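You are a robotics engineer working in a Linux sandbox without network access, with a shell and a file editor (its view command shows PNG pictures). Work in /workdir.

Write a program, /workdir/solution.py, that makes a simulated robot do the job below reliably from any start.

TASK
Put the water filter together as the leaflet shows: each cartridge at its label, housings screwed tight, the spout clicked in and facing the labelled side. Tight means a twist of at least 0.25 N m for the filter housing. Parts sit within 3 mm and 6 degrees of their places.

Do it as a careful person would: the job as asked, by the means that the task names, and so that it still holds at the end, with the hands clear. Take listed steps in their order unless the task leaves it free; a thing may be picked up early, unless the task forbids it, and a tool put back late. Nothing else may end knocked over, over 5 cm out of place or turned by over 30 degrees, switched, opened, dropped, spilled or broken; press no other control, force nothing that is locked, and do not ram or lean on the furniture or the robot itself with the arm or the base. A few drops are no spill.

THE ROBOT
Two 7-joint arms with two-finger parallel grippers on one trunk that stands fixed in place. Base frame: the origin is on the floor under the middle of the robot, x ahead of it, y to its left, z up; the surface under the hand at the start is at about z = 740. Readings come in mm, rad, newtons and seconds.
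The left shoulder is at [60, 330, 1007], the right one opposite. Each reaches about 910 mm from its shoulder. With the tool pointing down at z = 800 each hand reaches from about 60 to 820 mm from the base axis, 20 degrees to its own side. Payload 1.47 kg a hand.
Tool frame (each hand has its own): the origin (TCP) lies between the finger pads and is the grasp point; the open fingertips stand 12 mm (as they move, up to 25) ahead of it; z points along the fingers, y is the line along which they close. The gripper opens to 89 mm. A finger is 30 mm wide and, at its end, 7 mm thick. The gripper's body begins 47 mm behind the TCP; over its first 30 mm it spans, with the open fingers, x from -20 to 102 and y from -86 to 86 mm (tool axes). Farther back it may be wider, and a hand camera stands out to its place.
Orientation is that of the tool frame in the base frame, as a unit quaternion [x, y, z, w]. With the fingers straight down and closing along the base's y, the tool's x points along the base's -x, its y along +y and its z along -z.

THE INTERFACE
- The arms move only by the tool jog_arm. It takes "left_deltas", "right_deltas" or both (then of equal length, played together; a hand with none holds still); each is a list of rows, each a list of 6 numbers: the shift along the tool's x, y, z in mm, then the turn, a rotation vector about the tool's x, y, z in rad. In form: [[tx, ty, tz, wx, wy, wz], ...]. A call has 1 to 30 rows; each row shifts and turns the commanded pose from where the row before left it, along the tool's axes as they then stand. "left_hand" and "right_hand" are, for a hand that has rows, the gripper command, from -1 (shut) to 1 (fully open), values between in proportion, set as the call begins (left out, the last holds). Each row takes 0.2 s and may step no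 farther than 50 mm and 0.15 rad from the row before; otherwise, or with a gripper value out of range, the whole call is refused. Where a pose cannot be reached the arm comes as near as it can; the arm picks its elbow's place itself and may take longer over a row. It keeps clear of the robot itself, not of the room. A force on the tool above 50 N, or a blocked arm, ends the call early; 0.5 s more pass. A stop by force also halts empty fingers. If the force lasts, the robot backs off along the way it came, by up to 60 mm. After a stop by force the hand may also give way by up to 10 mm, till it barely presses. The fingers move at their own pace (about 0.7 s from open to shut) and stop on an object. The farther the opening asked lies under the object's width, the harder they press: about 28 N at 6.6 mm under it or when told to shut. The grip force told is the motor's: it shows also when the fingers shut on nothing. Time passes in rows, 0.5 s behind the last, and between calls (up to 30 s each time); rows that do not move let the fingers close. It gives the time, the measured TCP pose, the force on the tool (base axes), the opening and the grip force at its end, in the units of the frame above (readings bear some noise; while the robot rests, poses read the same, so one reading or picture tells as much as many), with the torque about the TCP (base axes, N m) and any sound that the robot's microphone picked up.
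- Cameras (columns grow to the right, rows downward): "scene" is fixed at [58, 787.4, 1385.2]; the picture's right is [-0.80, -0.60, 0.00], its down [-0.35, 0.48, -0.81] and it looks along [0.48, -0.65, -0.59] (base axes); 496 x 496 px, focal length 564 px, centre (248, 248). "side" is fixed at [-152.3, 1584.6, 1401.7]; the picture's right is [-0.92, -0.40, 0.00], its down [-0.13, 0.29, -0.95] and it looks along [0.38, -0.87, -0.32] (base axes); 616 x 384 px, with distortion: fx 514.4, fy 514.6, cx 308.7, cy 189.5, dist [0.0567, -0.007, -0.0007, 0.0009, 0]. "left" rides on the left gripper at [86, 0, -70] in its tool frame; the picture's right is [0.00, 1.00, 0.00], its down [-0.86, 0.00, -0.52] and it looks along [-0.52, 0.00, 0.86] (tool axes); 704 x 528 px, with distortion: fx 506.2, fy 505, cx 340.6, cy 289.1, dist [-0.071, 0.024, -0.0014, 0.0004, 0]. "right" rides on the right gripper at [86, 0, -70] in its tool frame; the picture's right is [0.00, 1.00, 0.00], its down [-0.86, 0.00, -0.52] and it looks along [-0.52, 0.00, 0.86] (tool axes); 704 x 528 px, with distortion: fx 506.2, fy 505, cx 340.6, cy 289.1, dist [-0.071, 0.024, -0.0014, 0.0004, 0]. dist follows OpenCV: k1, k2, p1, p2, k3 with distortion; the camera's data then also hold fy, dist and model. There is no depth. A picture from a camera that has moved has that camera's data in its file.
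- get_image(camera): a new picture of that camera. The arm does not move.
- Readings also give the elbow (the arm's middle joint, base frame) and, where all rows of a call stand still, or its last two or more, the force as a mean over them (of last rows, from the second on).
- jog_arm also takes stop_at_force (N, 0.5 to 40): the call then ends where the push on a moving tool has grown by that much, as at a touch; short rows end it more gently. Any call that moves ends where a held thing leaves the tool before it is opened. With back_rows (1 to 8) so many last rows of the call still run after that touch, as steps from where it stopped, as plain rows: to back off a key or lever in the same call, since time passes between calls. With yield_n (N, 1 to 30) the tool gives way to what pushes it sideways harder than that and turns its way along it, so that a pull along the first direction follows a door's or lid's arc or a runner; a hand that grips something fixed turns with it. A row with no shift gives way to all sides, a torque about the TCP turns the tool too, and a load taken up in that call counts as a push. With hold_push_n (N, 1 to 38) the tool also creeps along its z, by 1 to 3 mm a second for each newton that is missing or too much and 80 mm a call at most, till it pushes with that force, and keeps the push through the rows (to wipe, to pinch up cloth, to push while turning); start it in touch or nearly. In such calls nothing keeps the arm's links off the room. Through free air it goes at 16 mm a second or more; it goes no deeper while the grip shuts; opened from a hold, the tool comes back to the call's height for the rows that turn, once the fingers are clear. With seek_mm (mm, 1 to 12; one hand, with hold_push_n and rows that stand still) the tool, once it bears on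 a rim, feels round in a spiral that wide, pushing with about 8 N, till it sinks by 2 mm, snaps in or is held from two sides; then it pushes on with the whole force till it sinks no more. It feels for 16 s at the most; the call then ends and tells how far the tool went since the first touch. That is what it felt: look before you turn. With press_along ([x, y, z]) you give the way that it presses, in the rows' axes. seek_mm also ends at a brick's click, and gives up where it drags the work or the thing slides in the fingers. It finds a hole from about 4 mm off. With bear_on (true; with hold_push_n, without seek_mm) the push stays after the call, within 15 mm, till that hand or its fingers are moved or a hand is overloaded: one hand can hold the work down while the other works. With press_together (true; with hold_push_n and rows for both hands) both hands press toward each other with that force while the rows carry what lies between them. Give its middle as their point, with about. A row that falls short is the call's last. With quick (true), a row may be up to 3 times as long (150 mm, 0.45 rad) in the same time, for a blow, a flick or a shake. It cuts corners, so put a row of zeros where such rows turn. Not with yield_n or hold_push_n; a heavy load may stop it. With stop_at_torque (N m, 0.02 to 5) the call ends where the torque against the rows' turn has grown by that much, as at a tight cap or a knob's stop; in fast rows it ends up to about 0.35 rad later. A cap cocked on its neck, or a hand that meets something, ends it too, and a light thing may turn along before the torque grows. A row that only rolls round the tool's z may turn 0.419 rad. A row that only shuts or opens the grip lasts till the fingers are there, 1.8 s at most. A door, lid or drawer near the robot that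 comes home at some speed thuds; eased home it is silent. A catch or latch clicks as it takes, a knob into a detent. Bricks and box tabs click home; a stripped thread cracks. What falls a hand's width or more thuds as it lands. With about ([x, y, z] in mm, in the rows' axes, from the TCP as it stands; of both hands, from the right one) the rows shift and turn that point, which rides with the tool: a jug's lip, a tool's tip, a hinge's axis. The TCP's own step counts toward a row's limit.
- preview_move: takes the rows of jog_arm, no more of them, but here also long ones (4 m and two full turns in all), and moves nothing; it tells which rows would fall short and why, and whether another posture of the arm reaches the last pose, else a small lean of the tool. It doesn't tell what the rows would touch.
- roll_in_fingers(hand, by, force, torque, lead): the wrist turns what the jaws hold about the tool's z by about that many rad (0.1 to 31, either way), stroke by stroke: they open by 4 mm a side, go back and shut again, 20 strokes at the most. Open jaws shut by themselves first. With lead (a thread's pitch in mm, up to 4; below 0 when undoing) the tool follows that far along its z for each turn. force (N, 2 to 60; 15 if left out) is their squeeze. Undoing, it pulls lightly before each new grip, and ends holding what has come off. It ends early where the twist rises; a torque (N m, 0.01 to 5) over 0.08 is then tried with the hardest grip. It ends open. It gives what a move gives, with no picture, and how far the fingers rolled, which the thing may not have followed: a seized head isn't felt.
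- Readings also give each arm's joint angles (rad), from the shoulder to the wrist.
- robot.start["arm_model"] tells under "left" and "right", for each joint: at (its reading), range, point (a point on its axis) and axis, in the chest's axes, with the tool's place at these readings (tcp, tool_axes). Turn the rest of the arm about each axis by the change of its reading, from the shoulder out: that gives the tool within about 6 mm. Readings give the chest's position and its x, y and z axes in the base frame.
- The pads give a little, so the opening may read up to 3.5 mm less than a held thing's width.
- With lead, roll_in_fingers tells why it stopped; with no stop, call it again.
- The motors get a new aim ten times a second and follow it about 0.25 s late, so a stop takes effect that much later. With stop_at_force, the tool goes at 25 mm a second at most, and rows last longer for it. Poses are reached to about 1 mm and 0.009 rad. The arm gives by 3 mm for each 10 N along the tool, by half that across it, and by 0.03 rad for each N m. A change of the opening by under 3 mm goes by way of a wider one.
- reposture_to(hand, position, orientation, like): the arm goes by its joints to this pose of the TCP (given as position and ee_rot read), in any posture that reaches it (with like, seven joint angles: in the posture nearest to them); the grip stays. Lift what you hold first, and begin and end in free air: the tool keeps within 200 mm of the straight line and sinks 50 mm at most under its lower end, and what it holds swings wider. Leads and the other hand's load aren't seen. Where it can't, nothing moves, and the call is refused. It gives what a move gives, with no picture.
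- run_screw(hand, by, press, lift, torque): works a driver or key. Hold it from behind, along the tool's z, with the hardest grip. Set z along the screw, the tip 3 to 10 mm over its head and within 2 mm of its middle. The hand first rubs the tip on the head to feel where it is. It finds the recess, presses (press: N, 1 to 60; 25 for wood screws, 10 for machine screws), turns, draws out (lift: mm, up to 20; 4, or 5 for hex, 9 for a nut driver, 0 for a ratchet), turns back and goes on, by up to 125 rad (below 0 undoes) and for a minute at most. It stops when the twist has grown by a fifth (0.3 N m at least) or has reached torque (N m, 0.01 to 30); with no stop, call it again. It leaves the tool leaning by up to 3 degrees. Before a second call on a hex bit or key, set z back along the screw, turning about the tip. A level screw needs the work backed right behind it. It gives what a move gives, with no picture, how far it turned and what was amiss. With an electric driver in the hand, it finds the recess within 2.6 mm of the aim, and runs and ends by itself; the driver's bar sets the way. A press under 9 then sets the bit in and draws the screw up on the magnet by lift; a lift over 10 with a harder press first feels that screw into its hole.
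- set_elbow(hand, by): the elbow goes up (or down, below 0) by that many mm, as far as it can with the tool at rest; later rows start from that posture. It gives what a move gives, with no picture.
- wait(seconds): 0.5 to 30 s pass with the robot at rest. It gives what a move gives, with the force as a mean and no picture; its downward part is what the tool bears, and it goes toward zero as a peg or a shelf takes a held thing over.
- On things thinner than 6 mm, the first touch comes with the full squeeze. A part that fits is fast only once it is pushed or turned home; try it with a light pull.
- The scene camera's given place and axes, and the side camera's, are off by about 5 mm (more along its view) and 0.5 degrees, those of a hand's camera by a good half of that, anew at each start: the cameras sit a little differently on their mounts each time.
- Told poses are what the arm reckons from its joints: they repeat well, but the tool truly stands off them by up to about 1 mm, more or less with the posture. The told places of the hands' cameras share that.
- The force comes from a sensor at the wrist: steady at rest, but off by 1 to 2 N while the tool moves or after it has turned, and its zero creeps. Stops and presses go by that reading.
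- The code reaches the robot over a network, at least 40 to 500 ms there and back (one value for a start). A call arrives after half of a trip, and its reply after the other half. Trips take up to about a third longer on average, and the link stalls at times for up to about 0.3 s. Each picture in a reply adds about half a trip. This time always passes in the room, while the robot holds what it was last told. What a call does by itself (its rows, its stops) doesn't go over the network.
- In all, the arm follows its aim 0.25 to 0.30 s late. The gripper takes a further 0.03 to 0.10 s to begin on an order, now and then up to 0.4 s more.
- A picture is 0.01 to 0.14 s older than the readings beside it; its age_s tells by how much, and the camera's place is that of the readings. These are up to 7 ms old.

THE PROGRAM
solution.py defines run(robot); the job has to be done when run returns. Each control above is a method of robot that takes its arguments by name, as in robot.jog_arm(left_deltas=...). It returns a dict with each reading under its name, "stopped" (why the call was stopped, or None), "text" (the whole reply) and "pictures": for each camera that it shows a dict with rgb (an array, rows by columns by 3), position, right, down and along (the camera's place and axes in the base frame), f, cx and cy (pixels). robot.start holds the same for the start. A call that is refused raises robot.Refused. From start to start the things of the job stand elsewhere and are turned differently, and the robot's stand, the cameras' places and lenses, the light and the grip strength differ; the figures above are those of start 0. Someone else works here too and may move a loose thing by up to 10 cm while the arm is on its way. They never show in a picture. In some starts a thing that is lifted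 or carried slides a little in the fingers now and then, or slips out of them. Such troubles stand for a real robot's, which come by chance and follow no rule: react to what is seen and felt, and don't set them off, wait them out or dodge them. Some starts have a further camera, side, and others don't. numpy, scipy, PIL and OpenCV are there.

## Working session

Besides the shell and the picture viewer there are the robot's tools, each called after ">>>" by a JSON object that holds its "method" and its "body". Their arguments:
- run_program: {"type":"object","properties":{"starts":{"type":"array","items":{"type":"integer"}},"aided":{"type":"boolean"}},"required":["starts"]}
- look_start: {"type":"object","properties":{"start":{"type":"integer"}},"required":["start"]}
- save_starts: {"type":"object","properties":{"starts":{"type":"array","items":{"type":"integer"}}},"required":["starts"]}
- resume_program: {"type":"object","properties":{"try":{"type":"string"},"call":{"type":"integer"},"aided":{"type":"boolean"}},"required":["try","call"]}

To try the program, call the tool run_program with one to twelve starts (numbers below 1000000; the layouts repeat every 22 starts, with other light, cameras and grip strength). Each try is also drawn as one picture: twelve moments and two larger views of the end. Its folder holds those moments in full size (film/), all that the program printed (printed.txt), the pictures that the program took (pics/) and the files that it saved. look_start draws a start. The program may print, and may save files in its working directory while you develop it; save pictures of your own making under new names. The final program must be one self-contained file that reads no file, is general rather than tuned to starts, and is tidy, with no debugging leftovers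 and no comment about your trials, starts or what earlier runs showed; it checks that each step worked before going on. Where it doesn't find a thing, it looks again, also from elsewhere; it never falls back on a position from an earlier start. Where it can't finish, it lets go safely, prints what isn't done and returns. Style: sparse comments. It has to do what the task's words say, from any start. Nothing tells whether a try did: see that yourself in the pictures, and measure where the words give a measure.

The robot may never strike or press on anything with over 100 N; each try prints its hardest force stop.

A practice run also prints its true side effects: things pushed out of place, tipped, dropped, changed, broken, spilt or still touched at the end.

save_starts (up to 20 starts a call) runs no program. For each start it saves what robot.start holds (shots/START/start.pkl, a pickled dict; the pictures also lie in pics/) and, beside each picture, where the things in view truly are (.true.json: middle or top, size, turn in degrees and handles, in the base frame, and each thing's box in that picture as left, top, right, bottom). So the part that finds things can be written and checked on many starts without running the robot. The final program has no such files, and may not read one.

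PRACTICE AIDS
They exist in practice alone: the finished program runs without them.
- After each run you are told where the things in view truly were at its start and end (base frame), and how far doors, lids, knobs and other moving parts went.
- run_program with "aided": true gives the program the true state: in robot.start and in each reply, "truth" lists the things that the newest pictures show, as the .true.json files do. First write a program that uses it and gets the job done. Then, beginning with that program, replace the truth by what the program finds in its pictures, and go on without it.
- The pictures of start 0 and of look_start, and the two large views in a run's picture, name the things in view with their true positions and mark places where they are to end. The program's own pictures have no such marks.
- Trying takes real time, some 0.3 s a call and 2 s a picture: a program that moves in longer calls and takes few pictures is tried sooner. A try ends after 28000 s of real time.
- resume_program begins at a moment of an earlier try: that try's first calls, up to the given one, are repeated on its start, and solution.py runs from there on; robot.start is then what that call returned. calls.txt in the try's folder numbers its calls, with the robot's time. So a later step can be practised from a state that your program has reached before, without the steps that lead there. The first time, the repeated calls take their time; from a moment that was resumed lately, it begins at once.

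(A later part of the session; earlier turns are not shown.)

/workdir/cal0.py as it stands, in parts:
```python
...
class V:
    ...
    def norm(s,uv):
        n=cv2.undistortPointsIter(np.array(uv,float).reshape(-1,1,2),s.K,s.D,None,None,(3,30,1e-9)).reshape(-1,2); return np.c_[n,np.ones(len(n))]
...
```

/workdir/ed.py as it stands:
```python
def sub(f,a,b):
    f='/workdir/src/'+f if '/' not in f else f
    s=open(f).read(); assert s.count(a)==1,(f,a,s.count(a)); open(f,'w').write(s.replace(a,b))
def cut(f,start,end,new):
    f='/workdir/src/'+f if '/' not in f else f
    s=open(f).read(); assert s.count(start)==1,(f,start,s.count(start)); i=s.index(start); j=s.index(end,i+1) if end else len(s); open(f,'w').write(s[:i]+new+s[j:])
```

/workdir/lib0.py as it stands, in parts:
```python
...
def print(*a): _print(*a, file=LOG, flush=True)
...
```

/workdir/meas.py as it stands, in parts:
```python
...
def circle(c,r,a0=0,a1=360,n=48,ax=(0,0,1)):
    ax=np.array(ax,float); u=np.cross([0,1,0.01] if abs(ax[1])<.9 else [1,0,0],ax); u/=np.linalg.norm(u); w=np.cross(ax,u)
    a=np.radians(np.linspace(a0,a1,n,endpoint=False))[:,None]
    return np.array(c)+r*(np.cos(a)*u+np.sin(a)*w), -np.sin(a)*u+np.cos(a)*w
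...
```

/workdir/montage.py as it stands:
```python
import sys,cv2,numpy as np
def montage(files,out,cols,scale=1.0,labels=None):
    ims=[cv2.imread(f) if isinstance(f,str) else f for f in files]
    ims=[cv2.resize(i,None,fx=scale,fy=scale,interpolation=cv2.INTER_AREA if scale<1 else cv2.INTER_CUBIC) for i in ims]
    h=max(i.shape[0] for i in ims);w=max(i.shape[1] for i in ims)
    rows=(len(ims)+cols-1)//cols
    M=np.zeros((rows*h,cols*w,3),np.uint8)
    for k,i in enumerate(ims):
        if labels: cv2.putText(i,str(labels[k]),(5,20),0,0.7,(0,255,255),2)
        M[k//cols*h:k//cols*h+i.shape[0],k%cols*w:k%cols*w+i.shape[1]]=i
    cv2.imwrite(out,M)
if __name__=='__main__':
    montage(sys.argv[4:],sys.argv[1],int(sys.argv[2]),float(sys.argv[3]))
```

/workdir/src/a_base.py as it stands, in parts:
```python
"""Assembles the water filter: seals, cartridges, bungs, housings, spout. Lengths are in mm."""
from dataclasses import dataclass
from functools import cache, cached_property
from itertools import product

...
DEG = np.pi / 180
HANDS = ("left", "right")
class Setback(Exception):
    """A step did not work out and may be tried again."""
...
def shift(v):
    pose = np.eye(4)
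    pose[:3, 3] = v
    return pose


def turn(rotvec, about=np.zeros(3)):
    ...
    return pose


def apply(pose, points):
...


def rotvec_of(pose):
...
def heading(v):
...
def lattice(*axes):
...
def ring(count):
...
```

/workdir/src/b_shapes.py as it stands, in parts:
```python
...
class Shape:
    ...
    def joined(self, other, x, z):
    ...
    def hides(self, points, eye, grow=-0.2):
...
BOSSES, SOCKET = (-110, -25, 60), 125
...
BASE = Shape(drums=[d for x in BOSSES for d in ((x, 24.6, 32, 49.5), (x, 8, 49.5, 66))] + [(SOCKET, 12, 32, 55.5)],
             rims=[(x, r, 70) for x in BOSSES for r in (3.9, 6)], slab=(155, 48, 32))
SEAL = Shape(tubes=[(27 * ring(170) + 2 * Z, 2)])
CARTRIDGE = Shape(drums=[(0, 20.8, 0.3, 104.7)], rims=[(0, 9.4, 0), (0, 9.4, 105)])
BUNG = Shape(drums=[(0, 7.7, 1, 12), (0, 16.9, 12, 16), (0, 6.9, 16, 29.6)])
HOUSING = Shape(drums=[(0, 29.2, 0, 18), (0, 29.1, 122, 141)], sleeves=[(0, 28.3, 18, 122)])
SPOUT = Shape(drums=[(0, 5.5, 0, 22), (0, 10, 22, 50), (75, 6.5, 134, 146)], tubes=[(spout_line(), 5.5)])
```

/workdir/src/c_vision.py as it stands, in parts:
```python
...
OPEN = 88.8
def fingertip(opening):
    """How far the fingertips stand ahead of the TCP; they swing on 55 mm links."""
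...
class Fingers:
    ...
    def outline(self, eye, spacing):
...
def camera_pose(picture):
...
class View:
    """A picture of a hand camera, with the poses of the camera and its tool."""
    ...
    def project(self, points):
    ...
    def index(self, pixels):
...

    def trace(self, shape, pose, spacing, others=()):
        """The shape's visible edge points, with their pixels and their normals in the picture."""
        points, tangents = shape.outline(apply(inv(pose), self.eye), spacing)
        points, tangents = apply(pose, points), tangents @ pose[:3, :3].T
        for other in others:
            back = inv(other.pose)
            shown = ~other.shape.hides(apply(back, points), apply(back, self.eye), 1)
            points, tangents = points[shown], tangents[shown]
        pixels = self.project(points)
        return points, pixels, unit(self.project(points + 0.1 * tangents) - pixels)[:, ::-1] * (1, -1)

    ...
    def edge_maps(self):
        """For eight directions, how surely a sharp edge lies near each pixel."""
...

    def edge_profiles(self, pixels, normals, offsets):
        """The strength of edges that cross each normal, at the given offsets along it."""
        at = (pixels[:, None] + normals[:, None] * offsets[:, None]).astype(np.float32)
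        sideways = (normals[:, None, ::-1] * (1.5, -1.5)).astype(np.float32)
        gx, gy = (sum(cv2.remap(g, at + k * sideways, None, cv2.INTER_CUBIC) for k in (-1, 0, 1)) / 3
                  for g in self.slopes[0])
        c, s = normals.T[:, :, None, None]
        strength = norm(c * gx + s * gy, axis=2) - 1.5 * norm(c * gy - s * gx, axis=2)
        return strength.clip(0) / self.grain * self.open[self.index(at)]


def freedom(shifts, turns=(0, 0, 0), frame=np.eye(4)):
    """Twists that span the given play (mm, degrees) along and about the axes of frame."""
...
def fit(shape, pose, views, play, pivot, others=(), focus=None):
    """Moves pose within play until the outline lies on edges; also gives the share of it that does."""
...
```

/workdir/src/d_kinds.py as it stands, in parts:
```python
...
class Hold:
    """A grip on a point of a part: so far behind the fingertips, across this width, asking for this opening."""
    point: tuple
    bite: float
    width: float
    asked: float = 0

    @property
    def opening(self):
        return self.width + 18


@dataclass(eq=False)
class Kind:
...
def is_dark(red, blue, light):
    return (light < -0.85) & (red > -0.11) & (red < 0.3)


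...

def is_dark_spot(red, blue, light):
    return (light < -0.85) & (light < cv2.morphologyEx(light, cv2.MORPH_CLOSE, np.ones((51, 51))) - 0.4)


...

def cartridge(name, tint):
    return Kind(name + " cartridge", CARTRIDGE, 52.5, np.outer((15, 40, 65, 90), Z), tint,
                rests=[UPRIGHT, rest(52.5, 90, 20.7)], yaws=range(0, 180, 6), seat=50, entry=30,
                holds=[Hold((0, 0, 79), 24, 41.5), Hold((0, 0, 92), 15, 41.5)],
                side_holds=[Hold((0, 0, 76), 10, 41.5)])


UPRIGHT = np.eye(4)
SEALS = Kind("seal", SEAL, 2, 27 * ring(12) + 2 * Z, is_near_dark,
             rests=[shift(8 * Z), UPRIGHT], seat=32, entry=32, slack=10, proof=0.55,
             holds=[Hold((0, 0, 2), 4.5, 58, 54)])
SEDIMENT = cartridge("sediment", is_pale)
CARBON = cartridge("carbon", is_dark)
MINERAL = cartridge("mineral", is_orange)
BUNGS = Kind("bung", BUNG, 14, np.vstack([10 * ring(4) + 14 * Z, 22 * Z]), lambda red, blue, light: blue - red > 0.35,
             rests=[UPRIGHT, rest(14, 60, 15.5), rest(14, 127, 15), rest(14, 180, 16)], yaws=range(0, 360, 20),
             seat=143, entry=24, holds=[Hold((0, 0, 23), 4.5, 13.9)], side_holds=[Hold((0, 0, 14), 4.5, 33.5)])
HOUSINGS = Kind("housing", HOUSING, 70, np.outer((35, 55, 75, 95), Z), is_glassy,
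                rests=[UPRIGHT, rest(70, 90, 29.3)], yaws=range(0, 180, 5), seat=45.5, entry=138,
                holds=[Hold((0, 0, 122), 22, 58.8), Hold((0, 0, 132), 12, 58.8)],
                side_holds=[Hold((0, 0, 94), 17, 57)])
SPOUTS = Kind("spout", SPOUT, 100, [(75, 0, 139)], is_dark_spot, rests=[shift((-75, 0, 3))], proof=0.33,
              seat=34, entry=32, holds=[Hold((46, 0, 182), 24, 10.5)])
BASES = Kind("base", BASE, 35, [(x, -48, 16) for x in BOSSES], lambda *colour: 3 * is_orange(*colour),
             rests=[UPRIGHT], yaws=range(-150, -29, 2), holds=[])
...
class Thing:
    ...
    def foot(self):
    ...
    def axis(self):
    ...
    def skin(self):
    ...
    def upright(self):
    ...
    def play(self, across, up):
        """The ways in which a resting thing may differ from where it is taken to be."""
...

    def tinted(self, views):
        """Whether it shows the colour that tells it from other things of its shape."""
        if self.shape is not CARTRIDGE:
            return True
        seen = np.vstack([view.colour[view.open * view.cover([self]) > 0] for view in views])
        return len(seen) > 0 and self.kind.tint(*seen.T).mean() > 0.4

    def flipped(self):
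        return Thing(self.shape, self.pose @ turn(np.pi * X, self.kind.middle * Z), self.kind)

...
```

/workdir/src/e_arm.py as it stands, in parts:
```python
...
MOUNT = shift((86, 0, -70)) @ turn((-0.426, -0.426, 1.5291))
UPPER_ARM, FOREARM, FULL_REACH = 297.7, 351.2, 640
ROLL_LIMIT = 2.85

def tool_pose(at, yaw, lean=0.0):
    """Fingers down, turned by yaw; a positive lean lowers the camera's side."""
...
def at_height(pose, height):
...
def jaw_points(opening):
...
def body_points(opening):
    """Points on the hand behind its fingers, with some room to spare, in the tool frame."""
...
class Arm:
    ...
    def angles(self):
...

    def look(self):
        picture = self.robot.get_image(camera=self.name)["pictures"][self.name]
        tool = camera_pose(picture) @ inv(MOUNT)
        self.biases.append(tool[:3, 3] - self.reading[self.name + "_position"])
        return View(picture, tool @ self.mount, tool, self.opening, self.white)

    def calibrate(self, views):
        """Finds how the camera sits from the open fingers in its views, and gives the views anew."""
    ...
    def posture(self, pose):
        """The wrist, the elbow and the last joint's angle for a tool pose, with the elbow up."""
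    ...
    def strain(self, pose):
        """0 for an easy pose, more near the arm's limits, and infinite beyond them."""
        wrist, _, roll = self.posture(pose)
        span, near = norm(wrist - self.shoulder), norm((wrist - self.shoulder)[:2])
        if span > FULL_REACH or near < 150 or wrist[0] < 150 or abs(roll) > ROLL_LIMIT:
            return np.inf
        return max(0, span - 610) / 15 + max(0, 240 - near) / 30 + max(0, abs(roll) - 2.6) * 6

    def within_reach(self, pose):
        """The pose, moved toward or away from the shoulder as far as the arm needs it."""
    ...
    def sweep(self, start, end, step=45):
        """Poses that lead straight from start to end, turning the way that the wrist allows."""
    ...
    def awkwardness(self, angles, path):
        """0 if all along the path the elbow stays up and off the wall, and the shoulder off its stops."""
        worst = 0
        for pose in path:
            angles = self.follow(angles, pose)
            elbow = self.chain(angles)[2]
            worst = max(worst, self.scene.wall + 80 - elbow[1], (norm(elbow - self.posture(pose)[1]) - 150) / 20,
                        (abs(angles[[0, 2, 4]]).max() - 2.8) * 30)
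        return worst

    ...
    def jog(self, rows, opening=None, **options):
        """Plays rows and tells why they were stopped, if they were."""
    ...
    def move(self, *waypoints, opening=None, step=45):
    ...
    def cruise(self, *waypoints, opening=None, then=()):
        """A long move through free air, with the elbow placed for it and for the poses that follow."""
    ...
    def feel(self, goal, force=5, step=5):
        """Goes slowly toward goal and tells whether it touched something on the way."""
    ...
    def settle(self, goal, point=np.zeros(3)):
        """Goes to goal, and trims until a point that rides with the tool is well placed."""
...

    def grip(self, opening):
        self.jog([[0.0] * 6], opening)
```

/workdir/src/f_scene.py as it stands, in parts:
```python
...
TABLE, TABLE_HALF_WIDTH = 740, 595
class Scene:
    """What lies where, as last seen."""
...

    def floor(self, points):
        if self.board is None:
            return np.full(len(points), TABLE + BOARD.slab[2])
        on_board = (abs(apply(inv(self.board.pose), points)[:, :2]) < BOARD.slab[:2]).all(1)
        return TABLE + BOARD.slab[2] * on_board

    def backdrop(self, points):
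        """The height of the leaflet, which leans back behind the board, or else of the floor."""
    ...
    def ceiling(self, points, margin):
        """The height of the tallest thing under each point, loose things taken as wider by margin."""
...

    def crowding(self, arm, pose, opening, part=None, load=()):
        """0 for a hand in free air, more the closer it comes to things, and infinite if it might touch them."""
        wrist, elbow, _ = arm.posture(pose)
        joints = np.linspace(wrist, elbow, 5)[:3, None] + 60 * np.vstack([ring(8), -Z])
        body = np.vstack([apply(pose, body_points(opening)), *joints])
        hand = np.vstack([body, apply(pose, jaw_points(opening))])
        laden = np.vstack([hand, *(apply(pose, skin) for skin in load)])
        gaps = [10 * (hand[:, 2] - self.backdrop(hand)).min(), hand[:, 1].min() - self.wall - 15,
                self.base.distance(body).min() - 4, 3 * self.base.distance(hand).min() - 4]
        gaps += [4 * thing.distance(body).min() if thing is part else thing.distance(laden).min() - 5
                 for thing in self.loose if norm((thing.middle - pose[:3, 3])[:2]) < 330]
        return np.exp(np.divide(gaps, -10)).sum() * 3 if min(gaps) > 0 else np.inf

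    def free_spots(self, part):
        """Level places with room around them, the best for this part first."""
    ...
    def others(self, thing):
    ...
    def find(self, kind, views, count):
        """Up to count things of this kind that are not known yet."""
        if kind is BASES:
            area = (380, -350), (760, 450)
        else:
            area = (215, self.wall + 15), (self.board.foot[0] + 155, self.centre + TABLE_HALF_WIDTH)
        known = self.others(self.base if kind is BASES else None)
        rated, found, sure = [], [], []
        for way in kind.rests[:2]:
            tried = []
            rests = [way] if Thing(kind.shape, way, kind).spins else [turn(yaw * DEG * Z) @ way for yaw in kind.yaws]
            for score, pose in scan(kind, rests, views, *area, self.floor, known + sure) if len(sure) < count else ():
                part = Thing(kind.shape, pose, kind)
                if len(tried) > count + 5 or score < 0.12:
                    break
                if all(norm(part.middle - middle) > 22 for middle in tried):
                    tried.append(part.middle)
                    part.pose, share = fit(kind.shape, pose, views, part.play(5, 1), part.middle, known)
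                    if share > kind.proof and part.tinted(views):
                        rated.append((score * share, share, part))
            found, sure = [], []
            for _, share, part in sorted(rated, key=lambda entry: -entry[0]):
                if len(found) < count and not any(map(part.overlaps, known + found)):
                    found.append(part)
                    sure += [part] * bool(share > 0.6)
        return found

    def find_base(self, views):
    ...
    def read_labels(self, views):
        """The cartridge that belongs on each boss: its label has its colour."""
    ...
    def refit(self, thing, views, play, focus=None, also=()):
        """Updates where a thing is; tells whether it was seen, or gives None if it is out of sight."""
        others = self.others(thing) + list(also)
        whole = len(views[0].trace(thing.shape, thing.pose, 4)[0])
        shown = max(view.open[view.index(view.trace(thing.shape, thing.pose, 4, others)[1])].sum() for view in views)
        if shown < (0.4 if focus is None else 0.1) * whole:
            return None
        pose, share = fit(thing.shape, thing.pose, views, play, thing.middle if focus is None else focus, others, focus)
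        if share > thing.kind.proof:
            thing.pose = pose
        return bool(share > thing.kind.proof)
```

```bash
cd /workdir && python3 - <<'E'
from ed import *
# vision / kinds
sub('c_vision.py','''    def trace(self, shape, pose, spacing, others=()):''','''    def unhidden(self, points, things):
        shown = np.ones(len(points), bool)
        for thing in things:
            back = inv(thing.pose)
            shown &= ~thing.shape.hides(apply(back, points), apply(back, self.eye), 1)
        return shown

    def trace(self, shape, pose, spacing, others=()):''')
cut('c_vision.py','''        for other in others:
            back = inv(other.pose)''','        pixels = self.project(points)\n        return points','''        shown = self.unhidden(points, others)
        points, tangents = points[shown], tangents[shown]
''')
cut('d_kinds.py','    def tinted','    def flipped','''    def tinted(self, views, others):
        """Whether it shows its colour; a housing has that of whatever is behind it."""
        seen = []
        for view in views if self.kind not in (HOUSINGS, BASES, SPOUTS) else ():
            core = apply(self.pose, self.kind.core)
            at = view.index(view.project(core[view.unhidden(core, others)]))
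            seen += list(self.kind.tint(*cv2.split(view.colour))[at][view.open[at] > 0])
        return not seen or np.mean(seen) > 0.35

''')
cut('d_kinds.py','def is_dark_spot','def cartridge','''def is_dark_spot(red, blue, light, size=51):
    return (light < -0.85) & (light < cv2.morphologyEx(light, cv2.MORPH_CLOSE, np.ones((size, size))) - 0.45)


def is_by_dark_line(red, blue, light):
    return cv2.dilate(is_dark_spot(red, blue, light, 25).astype(np.uint8), np.ones((5, 5))) > 0


''')
sub('d_kinds.py','is_near_dark,','is_by_dark_line,')
sub('d_kinds.py','np.outer((15, 40, 65, 90), Z), tint','lattice((-9, 9), (-9, 9), (15, 50, 85)), tint')
sub('d_kinds.py','(light < -0.85) & (red > -0.11)','(light < -0.75) & (red > -0.11)')
sub('d_kinds.py','''    def tinted''','''    def next_rest(self):
        """The way of resting that is one step nearer to upright."""
        now = np.argmin([abs(way[2, 2] - self.axis[2]) for way in self.kind.rests])
        return self.kind.rests[max(now - 1, 0)]

    def tinted''')
sub('f_scene.py','if share > kind.proof and part.tinted(views):','''on_top = (part.skin[:, 2] - self.backdrop(part.skin)).min() > -12
                    if share > kind.proof and on_top and part.tinted(views, known):''')
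cut('f_scene.py','    @property\n    def centre','    def floor','''    @property
    def wall(self):
        """The y of the wall at the table's right end."""
        return self.board.foot[1] - TABLE_HALF_WIDTH if self.board else -np.inf

''')
sub('f_scene.py','(self.board.foot[0] + 155, self.centre + TABLE_HALF_WIDTH)','self.board.foot + (155, TABLE_HALF_WIDTH - 10, 0)')
sub('f_scene.py','opening, part=None, load=()):','opening, part=None):')
sub('f_scene.py','''        laden = np.vstack([hand, *(apply(pose, skin) for skin in load)])
''','')
sub('f_scene.py','thing.distance(laden)','thing.distance(hand)')
cut('f_scene.py','''        if share > thing.kind.proof:
            thing.pose = pose''',None,'''        seen = bool(share > thing.kind.proof and Thing(thing.shape, pose, thing.kind).tinted(views, others))
        if seen:
            thing.pose = pose
        return seen

    def track(self, thing, view, play, **options):
        """Like refit, but looks more widely if the thing is not close to where it was."""
        return self.refit(thing, [view], play, **options) or self.refit(thing, [view], 2.5 * play, **options)


''')
sub('e_arm.py','ROLL_LIMIT = 2.85','ROLL_LIMIT = 2.75')
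sub('e_arm.py','max(0, abs(roll) - 2.6) * 6','max(0, abs(roll) - 2.3) * 3')
sub('e_arm.py','(abs(angles[[0, 2, 4]]).max() - 2.8) * 30','(abs(angles[::2]).max() - 2.85) * 40')
sub('e_arm.py','and the shoulder off its stops','and the joints off their stops')
sub('e_arm.py','''    def look(self):
        picture = self.robot.get_image(camera=self.name)["pictures"][self.name]
''','''    def look(self):
        picture = self.robot.get_image(camera=self.name)["pictures"][self.name]
''')
sub('a_base.py','from dataclasses import dataclass','from dataclasses import dataclass, replace')
sub('a_base.py','from itertools import product','from itertools import cycle, product')
E
cat > src/g_plan.py <<'E'
# ---------------------------------------------------------------- planning

HIGH = 1090
LEANS = np.array([0, 4, -4, 8, -8, 12, -12, 16, -16]) * DEG
SIDE_LEANS = np.array([14, 20, 26, 32, 38, 44, 50]) * DEG


@dataclass
class Plan:
    cost: float
    arm: Arm
    part: Thing
    hold: Hold
    held: np.ndarray  # the part's pose in the tool frame
    give: np.ndarray = None  # the tool's pose where it lets go

    @property
    def take(self):
        return self.part.pose @ inv(self.held)

    @property
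    def load(self):
        return apply(self.held, self.part.shape.skin)


def cheapest(plans):
    return min((plan for plan in plans if plan and plan.cost < np.inf), key=lambda plan: plan.cost, default=None)


def spun(pose, about):
    return [turn(yaw * DEG * Z, about) @ pose for yaw in range(0, 360, 15)]


class Planner:
    def __init__(self, scene, arms):
        self.scene, self.arms = scene, arms

    def parking(self, arm):
        return tool_pose((340, max(450 * arm.side, self.scene.wall + 190), HIGH), 55 * DEG * arm.side, -14 * DEG)

    def lifted(self, pose, opening, load=(), margin=35):
        """The pose, raised until the hand and its load pass over everything."""
        points = apply(pose, [*jaw_points(opening), *body_points(opening), *load])
        return shift(max(0, (self.scene.ceiling(points, margin) + 32 - points[:, 2]).max()) * Z) @ pose

    def route(self, arm, start, goal, opening, load=()):
        """Waypoints that lead up from start, across, and end over goal."""
        start, goal = self.lifted(start, opening, load), self.lifted(goal, opening, load)
        across = arm.sweep(start, goal)[:-1]
        heights = [self.lifted(pose, opening, load, 120)[2, 3] for pose in across]
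        heights = [min(max(heights[:i + 1]), max(heights[i:])) for i in range(len(across))]
        across = [arm.within_reach(at_height(pose, height)) for pose, height in zip(across, heights)]
        return [arm.within_reach(self.lifted(pose, opening, load)) for pose in (start, *across, goal)]

    def effort(self, arm, pose):
        other = self.parking(self.arms[arm is self.arms[0]])[:2, 3]
        apart = min(norm(apply(pose, back * Z)[:2] - other) for back in (0, -250))
        return arm.strain(pose) if apart > 250 else np.inf

    def easiest(self, arm, poses, opening, part=None, load=()):
        costs = []
        for pose in poses:
            cost = self.effort(arm, pose)
            if cost < np.inf:
                cost += self.scene.crowding(arm, pose, opening, part) + 0.05 * abs(arm.posture(pose)[2])
            if cost < min(costs, default=np.inf):
                cost += self.effort(arm, self.lifted(pose, opening, load))
            costs.append(cost)
        return min(costs), poses[np.argmin(costs)]

    def grasps(self, part):
        """Ways to take a part, the cheapest first."""
        kind, plans = part.kind, []
        if part.upright:
            styles = product(kind.holds, (0, np.pi) if kind is SPOUTS else [0], LEANS)
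        else:
            styles = [(hold, facing, lean if facing else -lean)
                      for hold, facing, lean in product(kind.side_holds, (0, np.pi), SIDE_LEANS)]
        for (hold, facing, lean), arm in product(styles, self.arms):
            point = apply(part.pose, hold.point)
            take = tool_pose(point, part.yaw + facing, lean) @ shift((hold.bite - fingertip(hold.width)) * Z)
            takes = spun(take, point) if part.spins else [take]
            if kind is SEALS:  # the fingers must miss the rails that it lies on
                takes = [take for take in takes if abs(take[:3, 1] @ self.scene.board.pose[:3, 0]) > 0.82]
            cost, take = self.easiest(arm, takes, hold.opening, part, apply(inv(take), part.skin))
            if part.upright:
                cost += 4 * abs(lean) + facing + 2 * kind.holds.index(hold)
            if cost < np.inf:
                plans.append(Plan(cost, arm, part, hold, inv(take) @ part.pose))
        return sorted(plans, key=lambda plan: plan.cost)

    def delivery(self, grasps, goal):
        """The cheapest of these grasps that also brings its part to goal."""
        best = None
        for plan in grasps:
            if best and best.cost <= plan.cost:
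                break
            give = shift(plan.part.kind.slack * Z) @ goal @ inv(plan.held)
            gives = [give] if plan.part.kind is SPOUTS else spun(give, goal[:3, 3])
            cost, give = self.easiest(plan.arm, gives, plan.hold.opening, plan.part, plan.load)
            best = cheapest([best, replace(plan, cost=plan.cost + cost, give=give)])
        return best

    def relocation(self, part, seat=None):
        """A plan to set a part down more nearly upright, on a free spot from which it can go on to its seat."""
        was, plans = part.pose, []
        grasps = self.grasps(part)
        if part.shape is CARTRIDGE and not part.upright:
            part.pose = part.flipped().pose
            grasps += [replace(plan, take=plan.take) for plan in ()]
            part.pose = was
        for spot in self.scene.free_spots(part) if grasps else ():
            if seat is not None and not any(300 < norm((spot - arm.shoulder)[:2]) < 630
                                            and norm((seat[:3, 3] - arm.shoulder)[:2]) < 660 for arm in self.arms):
                continue
            plan = self.delivery(grasps, shift(spot) @ part.next_rest())
            if plan:
                part.pose = at_height(plan.give @ plan.held, spot[2] + part.next_rest()[2, 3])
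                onward = self.grasps(part)
                onward = self.delivery(onward, seat) if part.upright and seat is not None else cheapest(onward)
                part.pose = was
                plans += [replace(plan, cost=plan.cost + onward.cost)] if onward else []
            if len(plans) == 3:
                break
        return cheapest(plans)

    def viewpoint(self, point, bearing):
        """An arm and a pose from which its camera sees a point, from as near to that bearing as can be."""
        for off, distance, lean, arm in product((0, 25, -25, 50, -50, 90, -90), (230, 300, 370), (10, 0, -12), self.arms):
            pose = tool_pose(point, bearing + np.pi + off * DEG, lean * DEG) @ shift(-apply(MOUNT, distance * Z))
            if self.easiest(arm, [pose], OPEN)[0] < 4 and self.lifted(pose, OPEN)[2, 3] < pose[2, 3] + 1:
                return arm, pose
        raise Setback("no arm gets a view of that place")


E
cat > src/h_job.py <<'E'
# ---------------------------------------------------------------- the job

VIEWPOINTS = (((400, 70, 10), (600, 40, 20), (620, 270, 90), (560, 400, 40), (400, 250, 90)),
              ((470, 0, 60), (560, 120, 170), (600, 420, 130), (420, 420, 30), (340, 150, 30)),
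              ((360, 30, 20), (620, 170, 30), (560, 330, 180), (450, 380, 250), (450, 100, 200)))
PITCH, THREAD_DEPTH, TIGHT = 3, 9, 0.45
NUDGES = np.vstack([0 * X, 0 * X, 1.6 * ring(4), 3 * ring(6)])


@dataclass
class Step:
    kind: Kind
    x: float
    height: float = None  # of its part's foot, once that is in place

    def __str__(self):
        return self.kind.name + (f" at place {BOSSES.index(self.x) + 1}" if self.x in BOSSES else "")


class Job:
    def __init__(self, robot):
        self.robot, self.scene = robot, Scene()
        self.arms = [Arm(robot, name, self.scene) for name in HANDS]
        self.planner = Planner(self.scene, self.arms)
        self.viewpoints = cycle(VIEWPOINTS)
        self.steps = [Step(kind, x) for kinds in ([SEALS] * 3, (SEDIMENT, CARBON, MINERAL), [BUNGS] * 3, [HOUSINGS] * 3)
                      for kind, x in zip(kinds, BOSSES)] + [Step(SPOUTS, SOCKET)]
        self.todo = list(self.steps)
        self.labels = self.carrying = None

    def seat(self, step):
        height = step.kind.seat if step.height is None else step.height
        return self.scene.base.pose @ shift((step.x, 0, height)) @ turn(-np.pi / 2 * Z)

    def record(self, step, height):
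        step.height, shape = height, BASE
        for placed in self.steps[:-1]:
            if placed.height is not None:
                shape = shape.joined(placed.kind.shape, placed.x, placed.height)
        self.scene.base.shape = shape

    # ---- getting about

    def make_way(self, arm):
        for other in self.arms:
            parking = self.planner.parking(other)
            if other is not arm and norm(other.pose - parking) > 10:
                other.cruise(*self.planner.route(other, other.aim, parking, OPEN))

    def travel(self, arm, goal, opening):
        """Brings the hand over goal; an empty one opens on the way."""
        self.make_way(arm)
        route = self.planner.route(arm, arm.aim, goal, opening, self.carrying.load if self.carrying else ())
        arm.move(route[0], step=15)
        self.check_grip()
        arm.cruise(*route[1:], opening=None if self.carrying else opening, then=[goal])
        self.check_grip()

    def descend(self, arm, goal):
        arm.move(at_height(goal, max(arm.aim[2, 3], goal[2, 3])), step=15)
        if arm.feel(goal) and arm.feel(goal):
            raise Setback(f"something is in the way of the {arm.name} hand")

    def rise(self, arm):
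        arm.move(*[arm.within_reach(at_height(arm.aim, z)) for z in np.linspace(arm.aim[2, 3], HIGH, 9)[1:]], step=20)

    # ---- looking

    def look_for_base(self):
        left = self.arms[0]
        if self.scene.find_base([arm.look() for arm in self.arms]):
            return
        for x, y, yaw in (400, 200, 15), (480, 260, 25), (360, 330, 30):
            left.cruise(tool_pose((x, y, HIGH), yaw * DEG, -5 * DEG))
            if self.scene.find_base([left.look()]):
                return
        raise Setback("the filter base is not to be seen")

    def look_around(self):
        views, viewpoints = [], next(self.viewpoints)
        for arm, other in self.arms, self.arms[::-1]:
            other.cruise(self.planner.parking(other))
            fresh = []
            for x, aside, yaw in viewpoints:
                at = np.array([x, max(self.scene.board.foot[1] + aside * arm.side, self.scene.wall + 220), HIGH])
                yaw = np.clip(yaw * DEG, *(arm.side * heading(at - arm.shoulder) + np.array([0.55, 5.7])))
                arm.cruise(arm.within_reach(tool_pose(at, yaw * arm.side, -12 * DEG)), opening=OPEN)
                fresh.append(arm.look())
            views += arm.calibrate(fresh)
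        return views

    def survey(self):
        """Finds the base and the parts that are still needed, from further places while some are missing."""
        scene, views = self.scene, []
        if scene.base is None:
            self.look_for_base()
        for _ in range(2):
            views += self.look_around()
            scene.loose = []
            if not scene.refit(scene.base, views, scene.base.play(5, 1)) and not scene.find_base(views):
                continue
            step = self.todo[0]
            if step.height is None and self.seated(step, views):
                self.record(step, step.kind.seat)
            missing = 0
            for kind in BUNGS, HOUSINGS, MINERAL, CARBON, SEALS, SEDIMENT, SPOUTS:
                count = sum(step.kind is kind and step.height is None for step in self.todo)
                found = scene.find(kind, views, count)
                scene.loose += found
                missing += count - len(found)
            self.labels = self.labels or scene.read_labels(views)
            if self.labels and not missing:
                break
        if not self.labels:
            raise Setback("the labels are not to be seen")
        for step, kind in zip(self.steps[3:6], self.labels):
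            step.kind = kind

    def view_of(self, point, bearing):
        arm, pose = self.planner.viewpoint(point, bearing)
        self.travel(arm, pose, OPEN)
        return arm.look()

    def seated(self, step, views):
        """The part of this step, if it is seen at its place."""
        part = Thing(step.kind.shape, self.seat(step), step.kind)
        seen = self.scene.refit(part, views, freedom((1.5, 1.5, 2)))
        return part if seen and norm(part.foot - self.seat(step)[:3, 3]) < 3.5 else None

    def confirm(self, step, arm):
        """Checks by sight that the part of this step is in place, from other sides if need be."""
        for bearing in None, np.pi, 0:
            middle = apply(self.seat(step), step.kind.middle * Z)
            view = arm.look() if bearing is None else self.view_of(middle, bearing)
            self.sight_base(step, view, Thing(step.kind.shape, self.seat(step)))
            if self.seated(step, [view]):
                return
        raise Setback(f"the {step} is not seen in place")

    def sight_base(self, step, view, part):
        base = self.scene.base
        return self.scene.track(base, view, base.play(3, 0.7), focus=self.seat(step)[:3, 3], also=[part])

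    def sight_load(self, view):
        """Updates how the carried part sits in the fingers."""
        plan = self.carrying
        part = replace(plan.part, pose=view.tool @ plan.held)
        sway = (1.5, 1.5, 0.5) if part.kind is SPOUTS else (0.3, 2.5, 0)
        if self.scene.track(part, view, freedom((2, 0.6, 5), sway, turn((heading(view.tool[:3, 1]) - np.pi / 2) * Z))):
            plan.held = inv(view.tool) @ part.pose
        return part

    def tell_ends(self, part):
        """Makes sure which end of a lying bung or housing is its top."""
        bearings = sorted((part.yaw, part.yaw + np.pi), key=np.cos, reverse=True)
        if part.kind is BUNGS:
            views = [self.view_of(part.middle, part.yaw + bearing * DEG) for bearing in (90, 180, 270)]
            shares = [sum(fit(BUNG, way.pose, [view], way.play(3, 1), way.middle, self.scene.others(part))[1]
                          for view in views) for way in (part, part.flipped())]
            wrong = shares[1] > shares[0]
        else:
            end = 144 if bearings[0] == part.yaw else 0
            views = [self.view_of(apply(part.pose, end * Z), bearings[0])]
            if not self.scene.track(part, views[0], part.play(4, 1.5)):
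                raise Setback("the housing is no longer where it was seen")
            wrong = views[0].shows_edges(apply(part.pose, 19 * ring(12) + end * Z)) == bool(end)
        if wrong:
            part.pose = part.flipped().pose
        self.scene.refit(part, views, part.play(3, 1))

    # ---- handling

    def check_grip(self):
        plan = self.carrying
        if plan and abs(plan.arm.opening - plan.hold.width) > 2.8:
            if plan.arm.opening < plan.hold.width:
                self.carrying = None
            raise Setback(f"the {plan.part.kind.name} is not properly in the fingers")

    def pick(self, plan):
        arm, part = plan.arm, plan.part
        self.travel(arm, plan.take, plan.hold.opening)
        if self.scene.track(part, arm.look(), part.play(5, 1)) is False:
            raise Setback(f"the {part.kind.name} is no longer where it was seen")
        hover = shift((part.skin[:, 2].max() + 15 - apply(plan.take, jaw_points(plan.hold.opening))[:, 2].min()) * Z)
        self.descend(arm, hover @ plan.take)
        if not self.scene.track(part, arm.look(), part.play(3, 1.5)):
            raise Setback(f"the {part.kind.name} is no longer where it was seen")
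        arm.settle(hover @ plan.take)
        arm.feel(plan.take, 4, 4)
        if norm((arm.pose - plan.take)[:3, 3]) > 4:
            raise Setback(f"the fingers met something by the {part.kind.name}")
        arm.grip(plan.hold.asked)
        self.carrying = replace(plan, held=inv(arm.pose) @ part.pose)
        self.carrying.held[1, 3] = plan.held[1, 3]
        self.scene.loose = [thing for thing in self.scene.loose if thing is not part]
        self.check_grip()

    def aligned(self, goal):
        """The tool pose, turned as little as may be, that has the carried part at goal."""
        arm, held = self.carrying.arm, self.carrying.held
        if self.carrying.part.kind is SPOUTS:
            return goal @ inv(held)
        now = arm.aim @ held
        return shift(goal[:3, 3] - now[:3, 3]) @ turn(np.cross(now[:3, 2], goal[:3, 2]), now[:3, 3]) @ arm.aim

    def release(self):
        plan, self.carrying = self.carrying, None
        arm, part = plan.arm, plan.part
        part.pose = arm.pose @ plan.held
        arm.grip(plan.hold.opening - 4)
        clear = part.skin[:, 2].max() + 25 - apply(arm.aim, jaw_points(plan.hold.opening))[:, 2].min()
        arm.move(arm.within_reach(shift(clear * Z) @ arm.aim), step=12)

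    def set_down(self, goal):
        plan = self.carrying
        self.travel(plan.arm, goal @ inv(plan.held), plan.hold.opening)
        self.sight_load(plan.arm.look())
        self.descend(plan.arm, shift(25 * Z) @ self.aligned(goal))
        self.sight_load(plan.arm.look())
        plan.arm.move(at_height(self.aligned(goal), plan.arm.aim[2, 3]))
        plan.arm.feel(shift(-12 * Z) @ self.aligned(goal), 4, 2)
        self.release()
        self.scene.loose.append(plan.part)

    def relocate(self, plan):
        part, rest = plan.part, plan.part.next_rest()
        goal = shift(-part.kind.slack * Z) @ plan.give @ plan.held
        self.pick(plan)
        self.set_down(goal)
        part.pose = at_height(shift(part.foot) @ turn(part.yaw * Z) @ turn(rotvec_of(rest)), goal[2, 3])
        if not (self.scene.track(part, plan.arm.look(), part.play(3, 1))
                or self.scene.track(part, self.view_of(part.middle, 0), part.play(3, 1))):
            raise Setback(f"the {part.kind.name} did not stay where it was set down")

    def insert(self, step):
        plan, kind = self.carrying, step.kind
        arm = plan.arm

        def sight():
            view = arm.look()
            return self.sight_base(step, view, self.sight_load(view))

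        def home():
            return (arm.pose @ plan.held - self.seat(step))[2, 3] < kind.slack

        self.travel(arm, plan.give, plan.hold.opening)
        if sight() is False:
            raise Setback("the base is no longer where it was seen")
        self.descend(arm, shift(kind.entry * Z) @ self.aligned(self.seat(step)))
        for nudge in NUDGES:
            if sight() is False:
                raise Setback("the base is no longer where it was seen")
            goal = shift(nudge) @ self.aligned(self.seat(step))
            arm.settle(at_height(goal, arm.aim[2, 3]), plan.held[:3, 3])
            arm.feel(at_height(arm.aim, goal[2, 3] - 10), 6, 2.5)
            self.check_grip()
            if home() or sight() and home():
                return
            arm.move(shift(12 * Z) @ arm.aim, step=6)
        raise Setback(f"the {step} does not go in")

    def bring(self, step):
        """Puts a part in, first standing it up, handing it over or clearing the way as needed."""
        planner = self.planner
        for _ in range(6):
            seat = self.seat(step)
            parts = [part for part in self.scene.loose if part.kind is step.kind]
            if not parts:
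                raise Setback(f"no {step.kind.name} is to be seen")
            plan = cheapest(planner.delivery(planner.grasps(part), seat) for part in parts if part.upright)
            if plan:
                self.pick(plan)
                self.insert(step)
                return plan.arm
            self.relocate(self.preparation(parts, seat))
        raise Setback(f"no {step.kind.name} can be got into reach")

    def preparation(self, parts, seat):
        def nearness(thing):
            return min(norm((thing.middle - point)[:2]) for point in [seat[:3, 3]] + [part.middle for part in parts])

        neighbours = sorted((thing for thing in self.scene.loose if 0 < nearness(thing) < 200), key=nearness)
        for thing in sorted(parts, key=lambda part: part.upright) + neighbours:
            if thing.kind in (BUNGS, HOUSINGS) and not thing.upright:
                self.tell_ends(thing)
            plan = thing.kind.side_holds and self.planner.relocation(thing, seat if thing in parts else None)
            if plan:
                return plan
        raise Setback(f"there is no way to take the {parts[0].kind.name} to its place")

    def tighten(self, step):
        cap = apply(self.seat(step), 144 * Z)
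        options = [(*self.planner.easiest(arm, spun(tool_pose(cap, 0), cap), 74), arm) for arm in self.arms]
        _, pose, arm = min(options, key=lambda option: option[0])
        self.travel(arm, pose, 74)
        self.sight_base(step, arm.look(), Thing(SEAL, self.seat(step)))
        self.descend(arm, shift(apply(self.seat(step), 144 * Z) - cap) @ pose)
        tight = arm.screw(31, TIGHT, PITCH) or arm.screw(15, TIGHT, PITCH)
        arm.grip(74)
        arm.move(shift(55 * Z) @ arm.aim, step=15)
        arm.unwind()
        if not tight:
            raise Setback(f"the {step} does not get tight")
        return arm

    def click(self, step):
        """Pushes the spout home, and tries it with a light pull."""
        if not self.carrying:
            plan = cheapest(self.planner.grasps(Thing(SPOUT, self.seat(step), SPOUTS)))
            self.scene.loose.append(plan.part)
            self.pick(plan)
        arm = self.carrying.arm
        for force in 10, 18, 28:
            arm.feel(shift(-15 * Z) @ arm.aim, force, 1.5)
            pushed = arm.aim
            fast = arm.feel(shift(12 * Z) @ pushed, 6, 1)
            self.check_grip()
            arm.feel(pushed, 4, 1.5)
            if fast:
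                self.release()
                return arm
        raise Setback("the spout does not click in")

    def perform(self, step):
        if step.height is None:
            arm = self.bring(step)
            if step.kind is not SPOUTS:
                self.release()
                self.confirm(step, arm)
                self.record(step, step.kind.seat)
        if step.kind is HOUSINGS:
            arm = self.tighten(step)
            self.record(step, None)
            self.confirm(replace(step, height=step.kind.seat - THREAD_DEPTH), arm)
            self.record(step, step.kind.seat - THREAD_DEPTH)
        if step.kind is SPOUTS:
            arm = self.click(step)
            self.scene.loose.append(Thing(SPOUT, self.seat(step), SPOUTS))
            self.confirm(step, arm)

    def free_hands(self):
        """Puts a carried part back where it was taken from, and lifts both hands."""
        if self.carrying:
            try:
                self.set_down(self.carrying.part.pose)
            except (Setback, self.robot.Refused):
                if self.carrying:
                    self.carrying.arm.feel(at_height(self.carrying.arm.aim, TABLE))
                    self.release()
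        for arm in self.arms:
            arm.grip(min(OPEN, arm.opening + 12))
            self.rise(arm)

    def work(self):
        failures, surveyed = 0, False
        while self.todo and failures < 7:
            try:
                if not surveyed:
                    if failures:
                        self.free_hands()
                    self.survey()
                    surveyed = True
                self.perform(self.todo[0])
                self.todo.pop(0)
                failures = 0
            except (Setback, self.robot.Refused) as trouble:
                print(f"{self.todo[0]}: {trouble}")
                failures, surveyed = failures + 1, False


def run(robot):
    job = Job(robot)
    job.work()
    try:
        job.free_hands()
    except (Setback, robot.Refused) as trouble:
        print(trouble)
    print("Not done: " + ", ".join(map(str, job.todo)) if job.todo else "The filter is assembled.")
E
python3 - <<'E'
from ed import *
sub('e_arm.py','''    def grip(self, opening):''','''    def screw(self, angle, torque, pitch):
        """Turns what stands between the fingers, and tells whether it came to that torque."""
        self.reading = self.robot.roll_in_fingers(hand=self.name, by=angle, force=25, torque=torque, lead=pitch)
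        self.aim = self.pose
        return "torque asked for" in (self.reading["stopped"] or "")

    def unwind(self):
        excess = self.angles[6] - np.clip(self.angles[6], -2, 2)
        self.jog([[0, 0, 0, 0, 0, -excess / 4]] * 4)

    def grip(self, opening):''')
sub('c_vision.py','''    def edge_profiles''','''    def shows_edges(self, outline):
        """Whether an edge crosses the convex patch with this outline."""
        patch = cv2.fillConvexPoly(0 * self.open, self.project(outline).astype(np.int32), 1) * self.open > 0
        return bool(np.mean(self.edge_maps.max(0)[patch] > 0.5) > 0.04)

    def edge_profiles''')
E
cat > tmp/a.py <<'E'
from dev import *
import glob
F=sorted(glob.glob('runs/004_start14/v*.pkl'))
def V(i):
    d=pickle.load(open(F[i],'rb')); p=d['pic']
    class R: start=pickle.load(open('shots/14/start.pkl','rb'))
    a=Arm(R,d['hand'],None)
    return a.calibrate([View(p,camera_pose(p),camera_pose(p)@inv(MOUNT),OPEN)])[0],d['truth']
for i,end in ((28,144),(30,0)):
    v,T=V(i); t=[t for t in T if t['name']=='filter housing' and t['tilt']>45][0]; print(t)
    part=Thing(HOUSING,shift((*t['centre'][:2],740))@turn(np.pi*Z)@HOUSINGS.rests[1],HOUSINGS)
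    for way in (part,part.flipped()):
        way.pose,sh=fit(HOUSING,way.pose,[v],way.play(4,1.5),way.middle)
        e=end if way is part else 144-end
        out=apply(way.pose,19*ring(12)+e*Z)
        patch = cv2.fillConvexPoly(0 * v.open, v.project(out).astype(np.int32), 1) * v.open > 0
        print(i,sh,way.middle,way.axis,way.yaw/DEG,v.shows_edges(out),np.percentile(v.edge_maps.max(0)[patch],(50,75,90,96,100)),v.grain)
vs=[V(i) for i in (10,11,12)]
t=[t for t in vs[0][1] if 'bung' in t['name'] and t['tilt']>45][0]; print(t)
views=[v for v,_ in vs]
best=max(((fit(BUNG,shift((*t['centre'][:2],740))@turn(y*DEG*Z)@BUNGS.rests[1],views,freedom((4,4,1),(0,0,5)),np.array(t['centre']))) for y in range(0,360,20)),key=lambda r:r[1])
part=Thing(BUNG,best[0],BUNGS)
for way in part,part.flipped():
    for v in views:
        p,sh=fit(BUNG,way.pose,[v],way.play(3,1),way.middle); print(round(sh,2),Thing(BUNG,p,BUNGS).middle,np.degrees(np.arccos(p[2,2])).round(),round(way.yaw/DEG),way.axis)
E
./py tmp/a.py
```

```text
{'name': 'filter housing', 'centre': [372.0, -215.0, 769.0], 'size': [59.0, 59.0, 144.0], 'yaw': 89.0, 'tilt': 90, 'foot_top_z': [728.0, 810.0]}
28 0.7097560975609756 [ 373.43 -215.12  769.99] [-1.    0.01  0.01] -180.77841415706004 True [0.18 0.38 0.9  0.98 0.99] 0.005363789387047291
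28 0.6878048780487804 [ 372.19 -215.15  770.2 ] [ 1.   -0.01  0.01] -0.7949674171803663 True [0.16 0.26 0.45 0.61 0.87] 0.005363789387047291
{'name': 'filter housing', 'centre': [372.0, -215.0, 769.0], 'size': [59.0, 59.0, 144.0], 'yaw': 89.0, 'tilt': 90, 'foot_top_z': [728.0, 810.0]}
30 0.75 [ 374.04 -214.92  769.47] [-1.    0.01  0.  ] -180.8438298163539 True [0.48 0.68 0.82 0.92 0.98] 0.006734475959092379
30 0.7598039215686274 [ 374.49 -214.83  769.93] [ 1.   -0.01  0.  ] -0.7487836973675938 True [0.5  0.71 0.9  0.97 1.  ] 0.006734475959092379
{'name': 'cartridge bung', 'centre': [410.0, 413.0, 754.0], 'size': [34.0, 34.0, 30.0], 'yaw': -168.0, 'tilt': 127, 'foot_top_z': [730.0, 778.0]}
0.64 [408.71 415.2  755.66] 59.0 2 [0.87 0.03 0.5 ]
0.5 [405.44 416.01 755.31] 58.0 2 [0.87 0.03 0.5 ]
0.64 [410.86 413.66 755.74] 59.0 2 [0.87 0.03 0.5 ]
0.57 [409.23 415.38 755.87] 122.0 -178 [-0.87 -0.03 -0.5 ]
0.49 [408.71 415.66 755.82] 119.0 -178 [-0.87 -0.03 -0.5 ]
0.65 [410.56 413.74 755.72] 121.0 -178 [-0.87 -0.03 -0.5 ]
```

```bash
cd /workdir && cat >> tmp/a.py <<'E'
import montage
ims=[]
def zoom(v,shape,p,c,r=60,k=4):
    u=v.project(c).astype(int); I=v.rgb[u[1]-r:u[1]+r,u[0]-r:u[0]+r,::-1].astype(np.uint8)
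    I=cv2.resize(I,None,fx=k,fy=k,interpolation=cv2.INTER_CUBIC)
    for q in v.trace(shape,p,2)[1]: cv2.circle(I,tuple(((q-u+r+0.5)*k-0.5).astype(int)),2,(0,0,255),-1)
    return I
for r,y in ((1,2),(2,182)):
    way=Thing(BUNG,shift((410,414,740))@turn(y*DEG*Z)@BUNGS.rests[r],BUNGS)
    for v in views:
        p,sh=fit(BUNG,way.pose,[v],way.play(3,1),way.middle); print(round(sh,2),Thing(BUNG,p,BUNGS).middle,np.degrees(np.arccos(p[2,2])).round())
        ims.append(zoom(v,BUNG,p,way.middle))
montage.montage(ims,'tmp/m.png',3)
E
./py tmp/a.py | tail -6
```

```text
0.65 [408.76 415.16 755.39] 59.0
0.47 [405.86 415.76 754.96] 58.0
0.66 [410.88 413.66 755.48] 59.0
0.87 [409.94 415.47 755.02] 129.0
0.72 [408.04 415.73 754.68] 128.0
0.77 [410.85 413.79 754.78] 127.0
```

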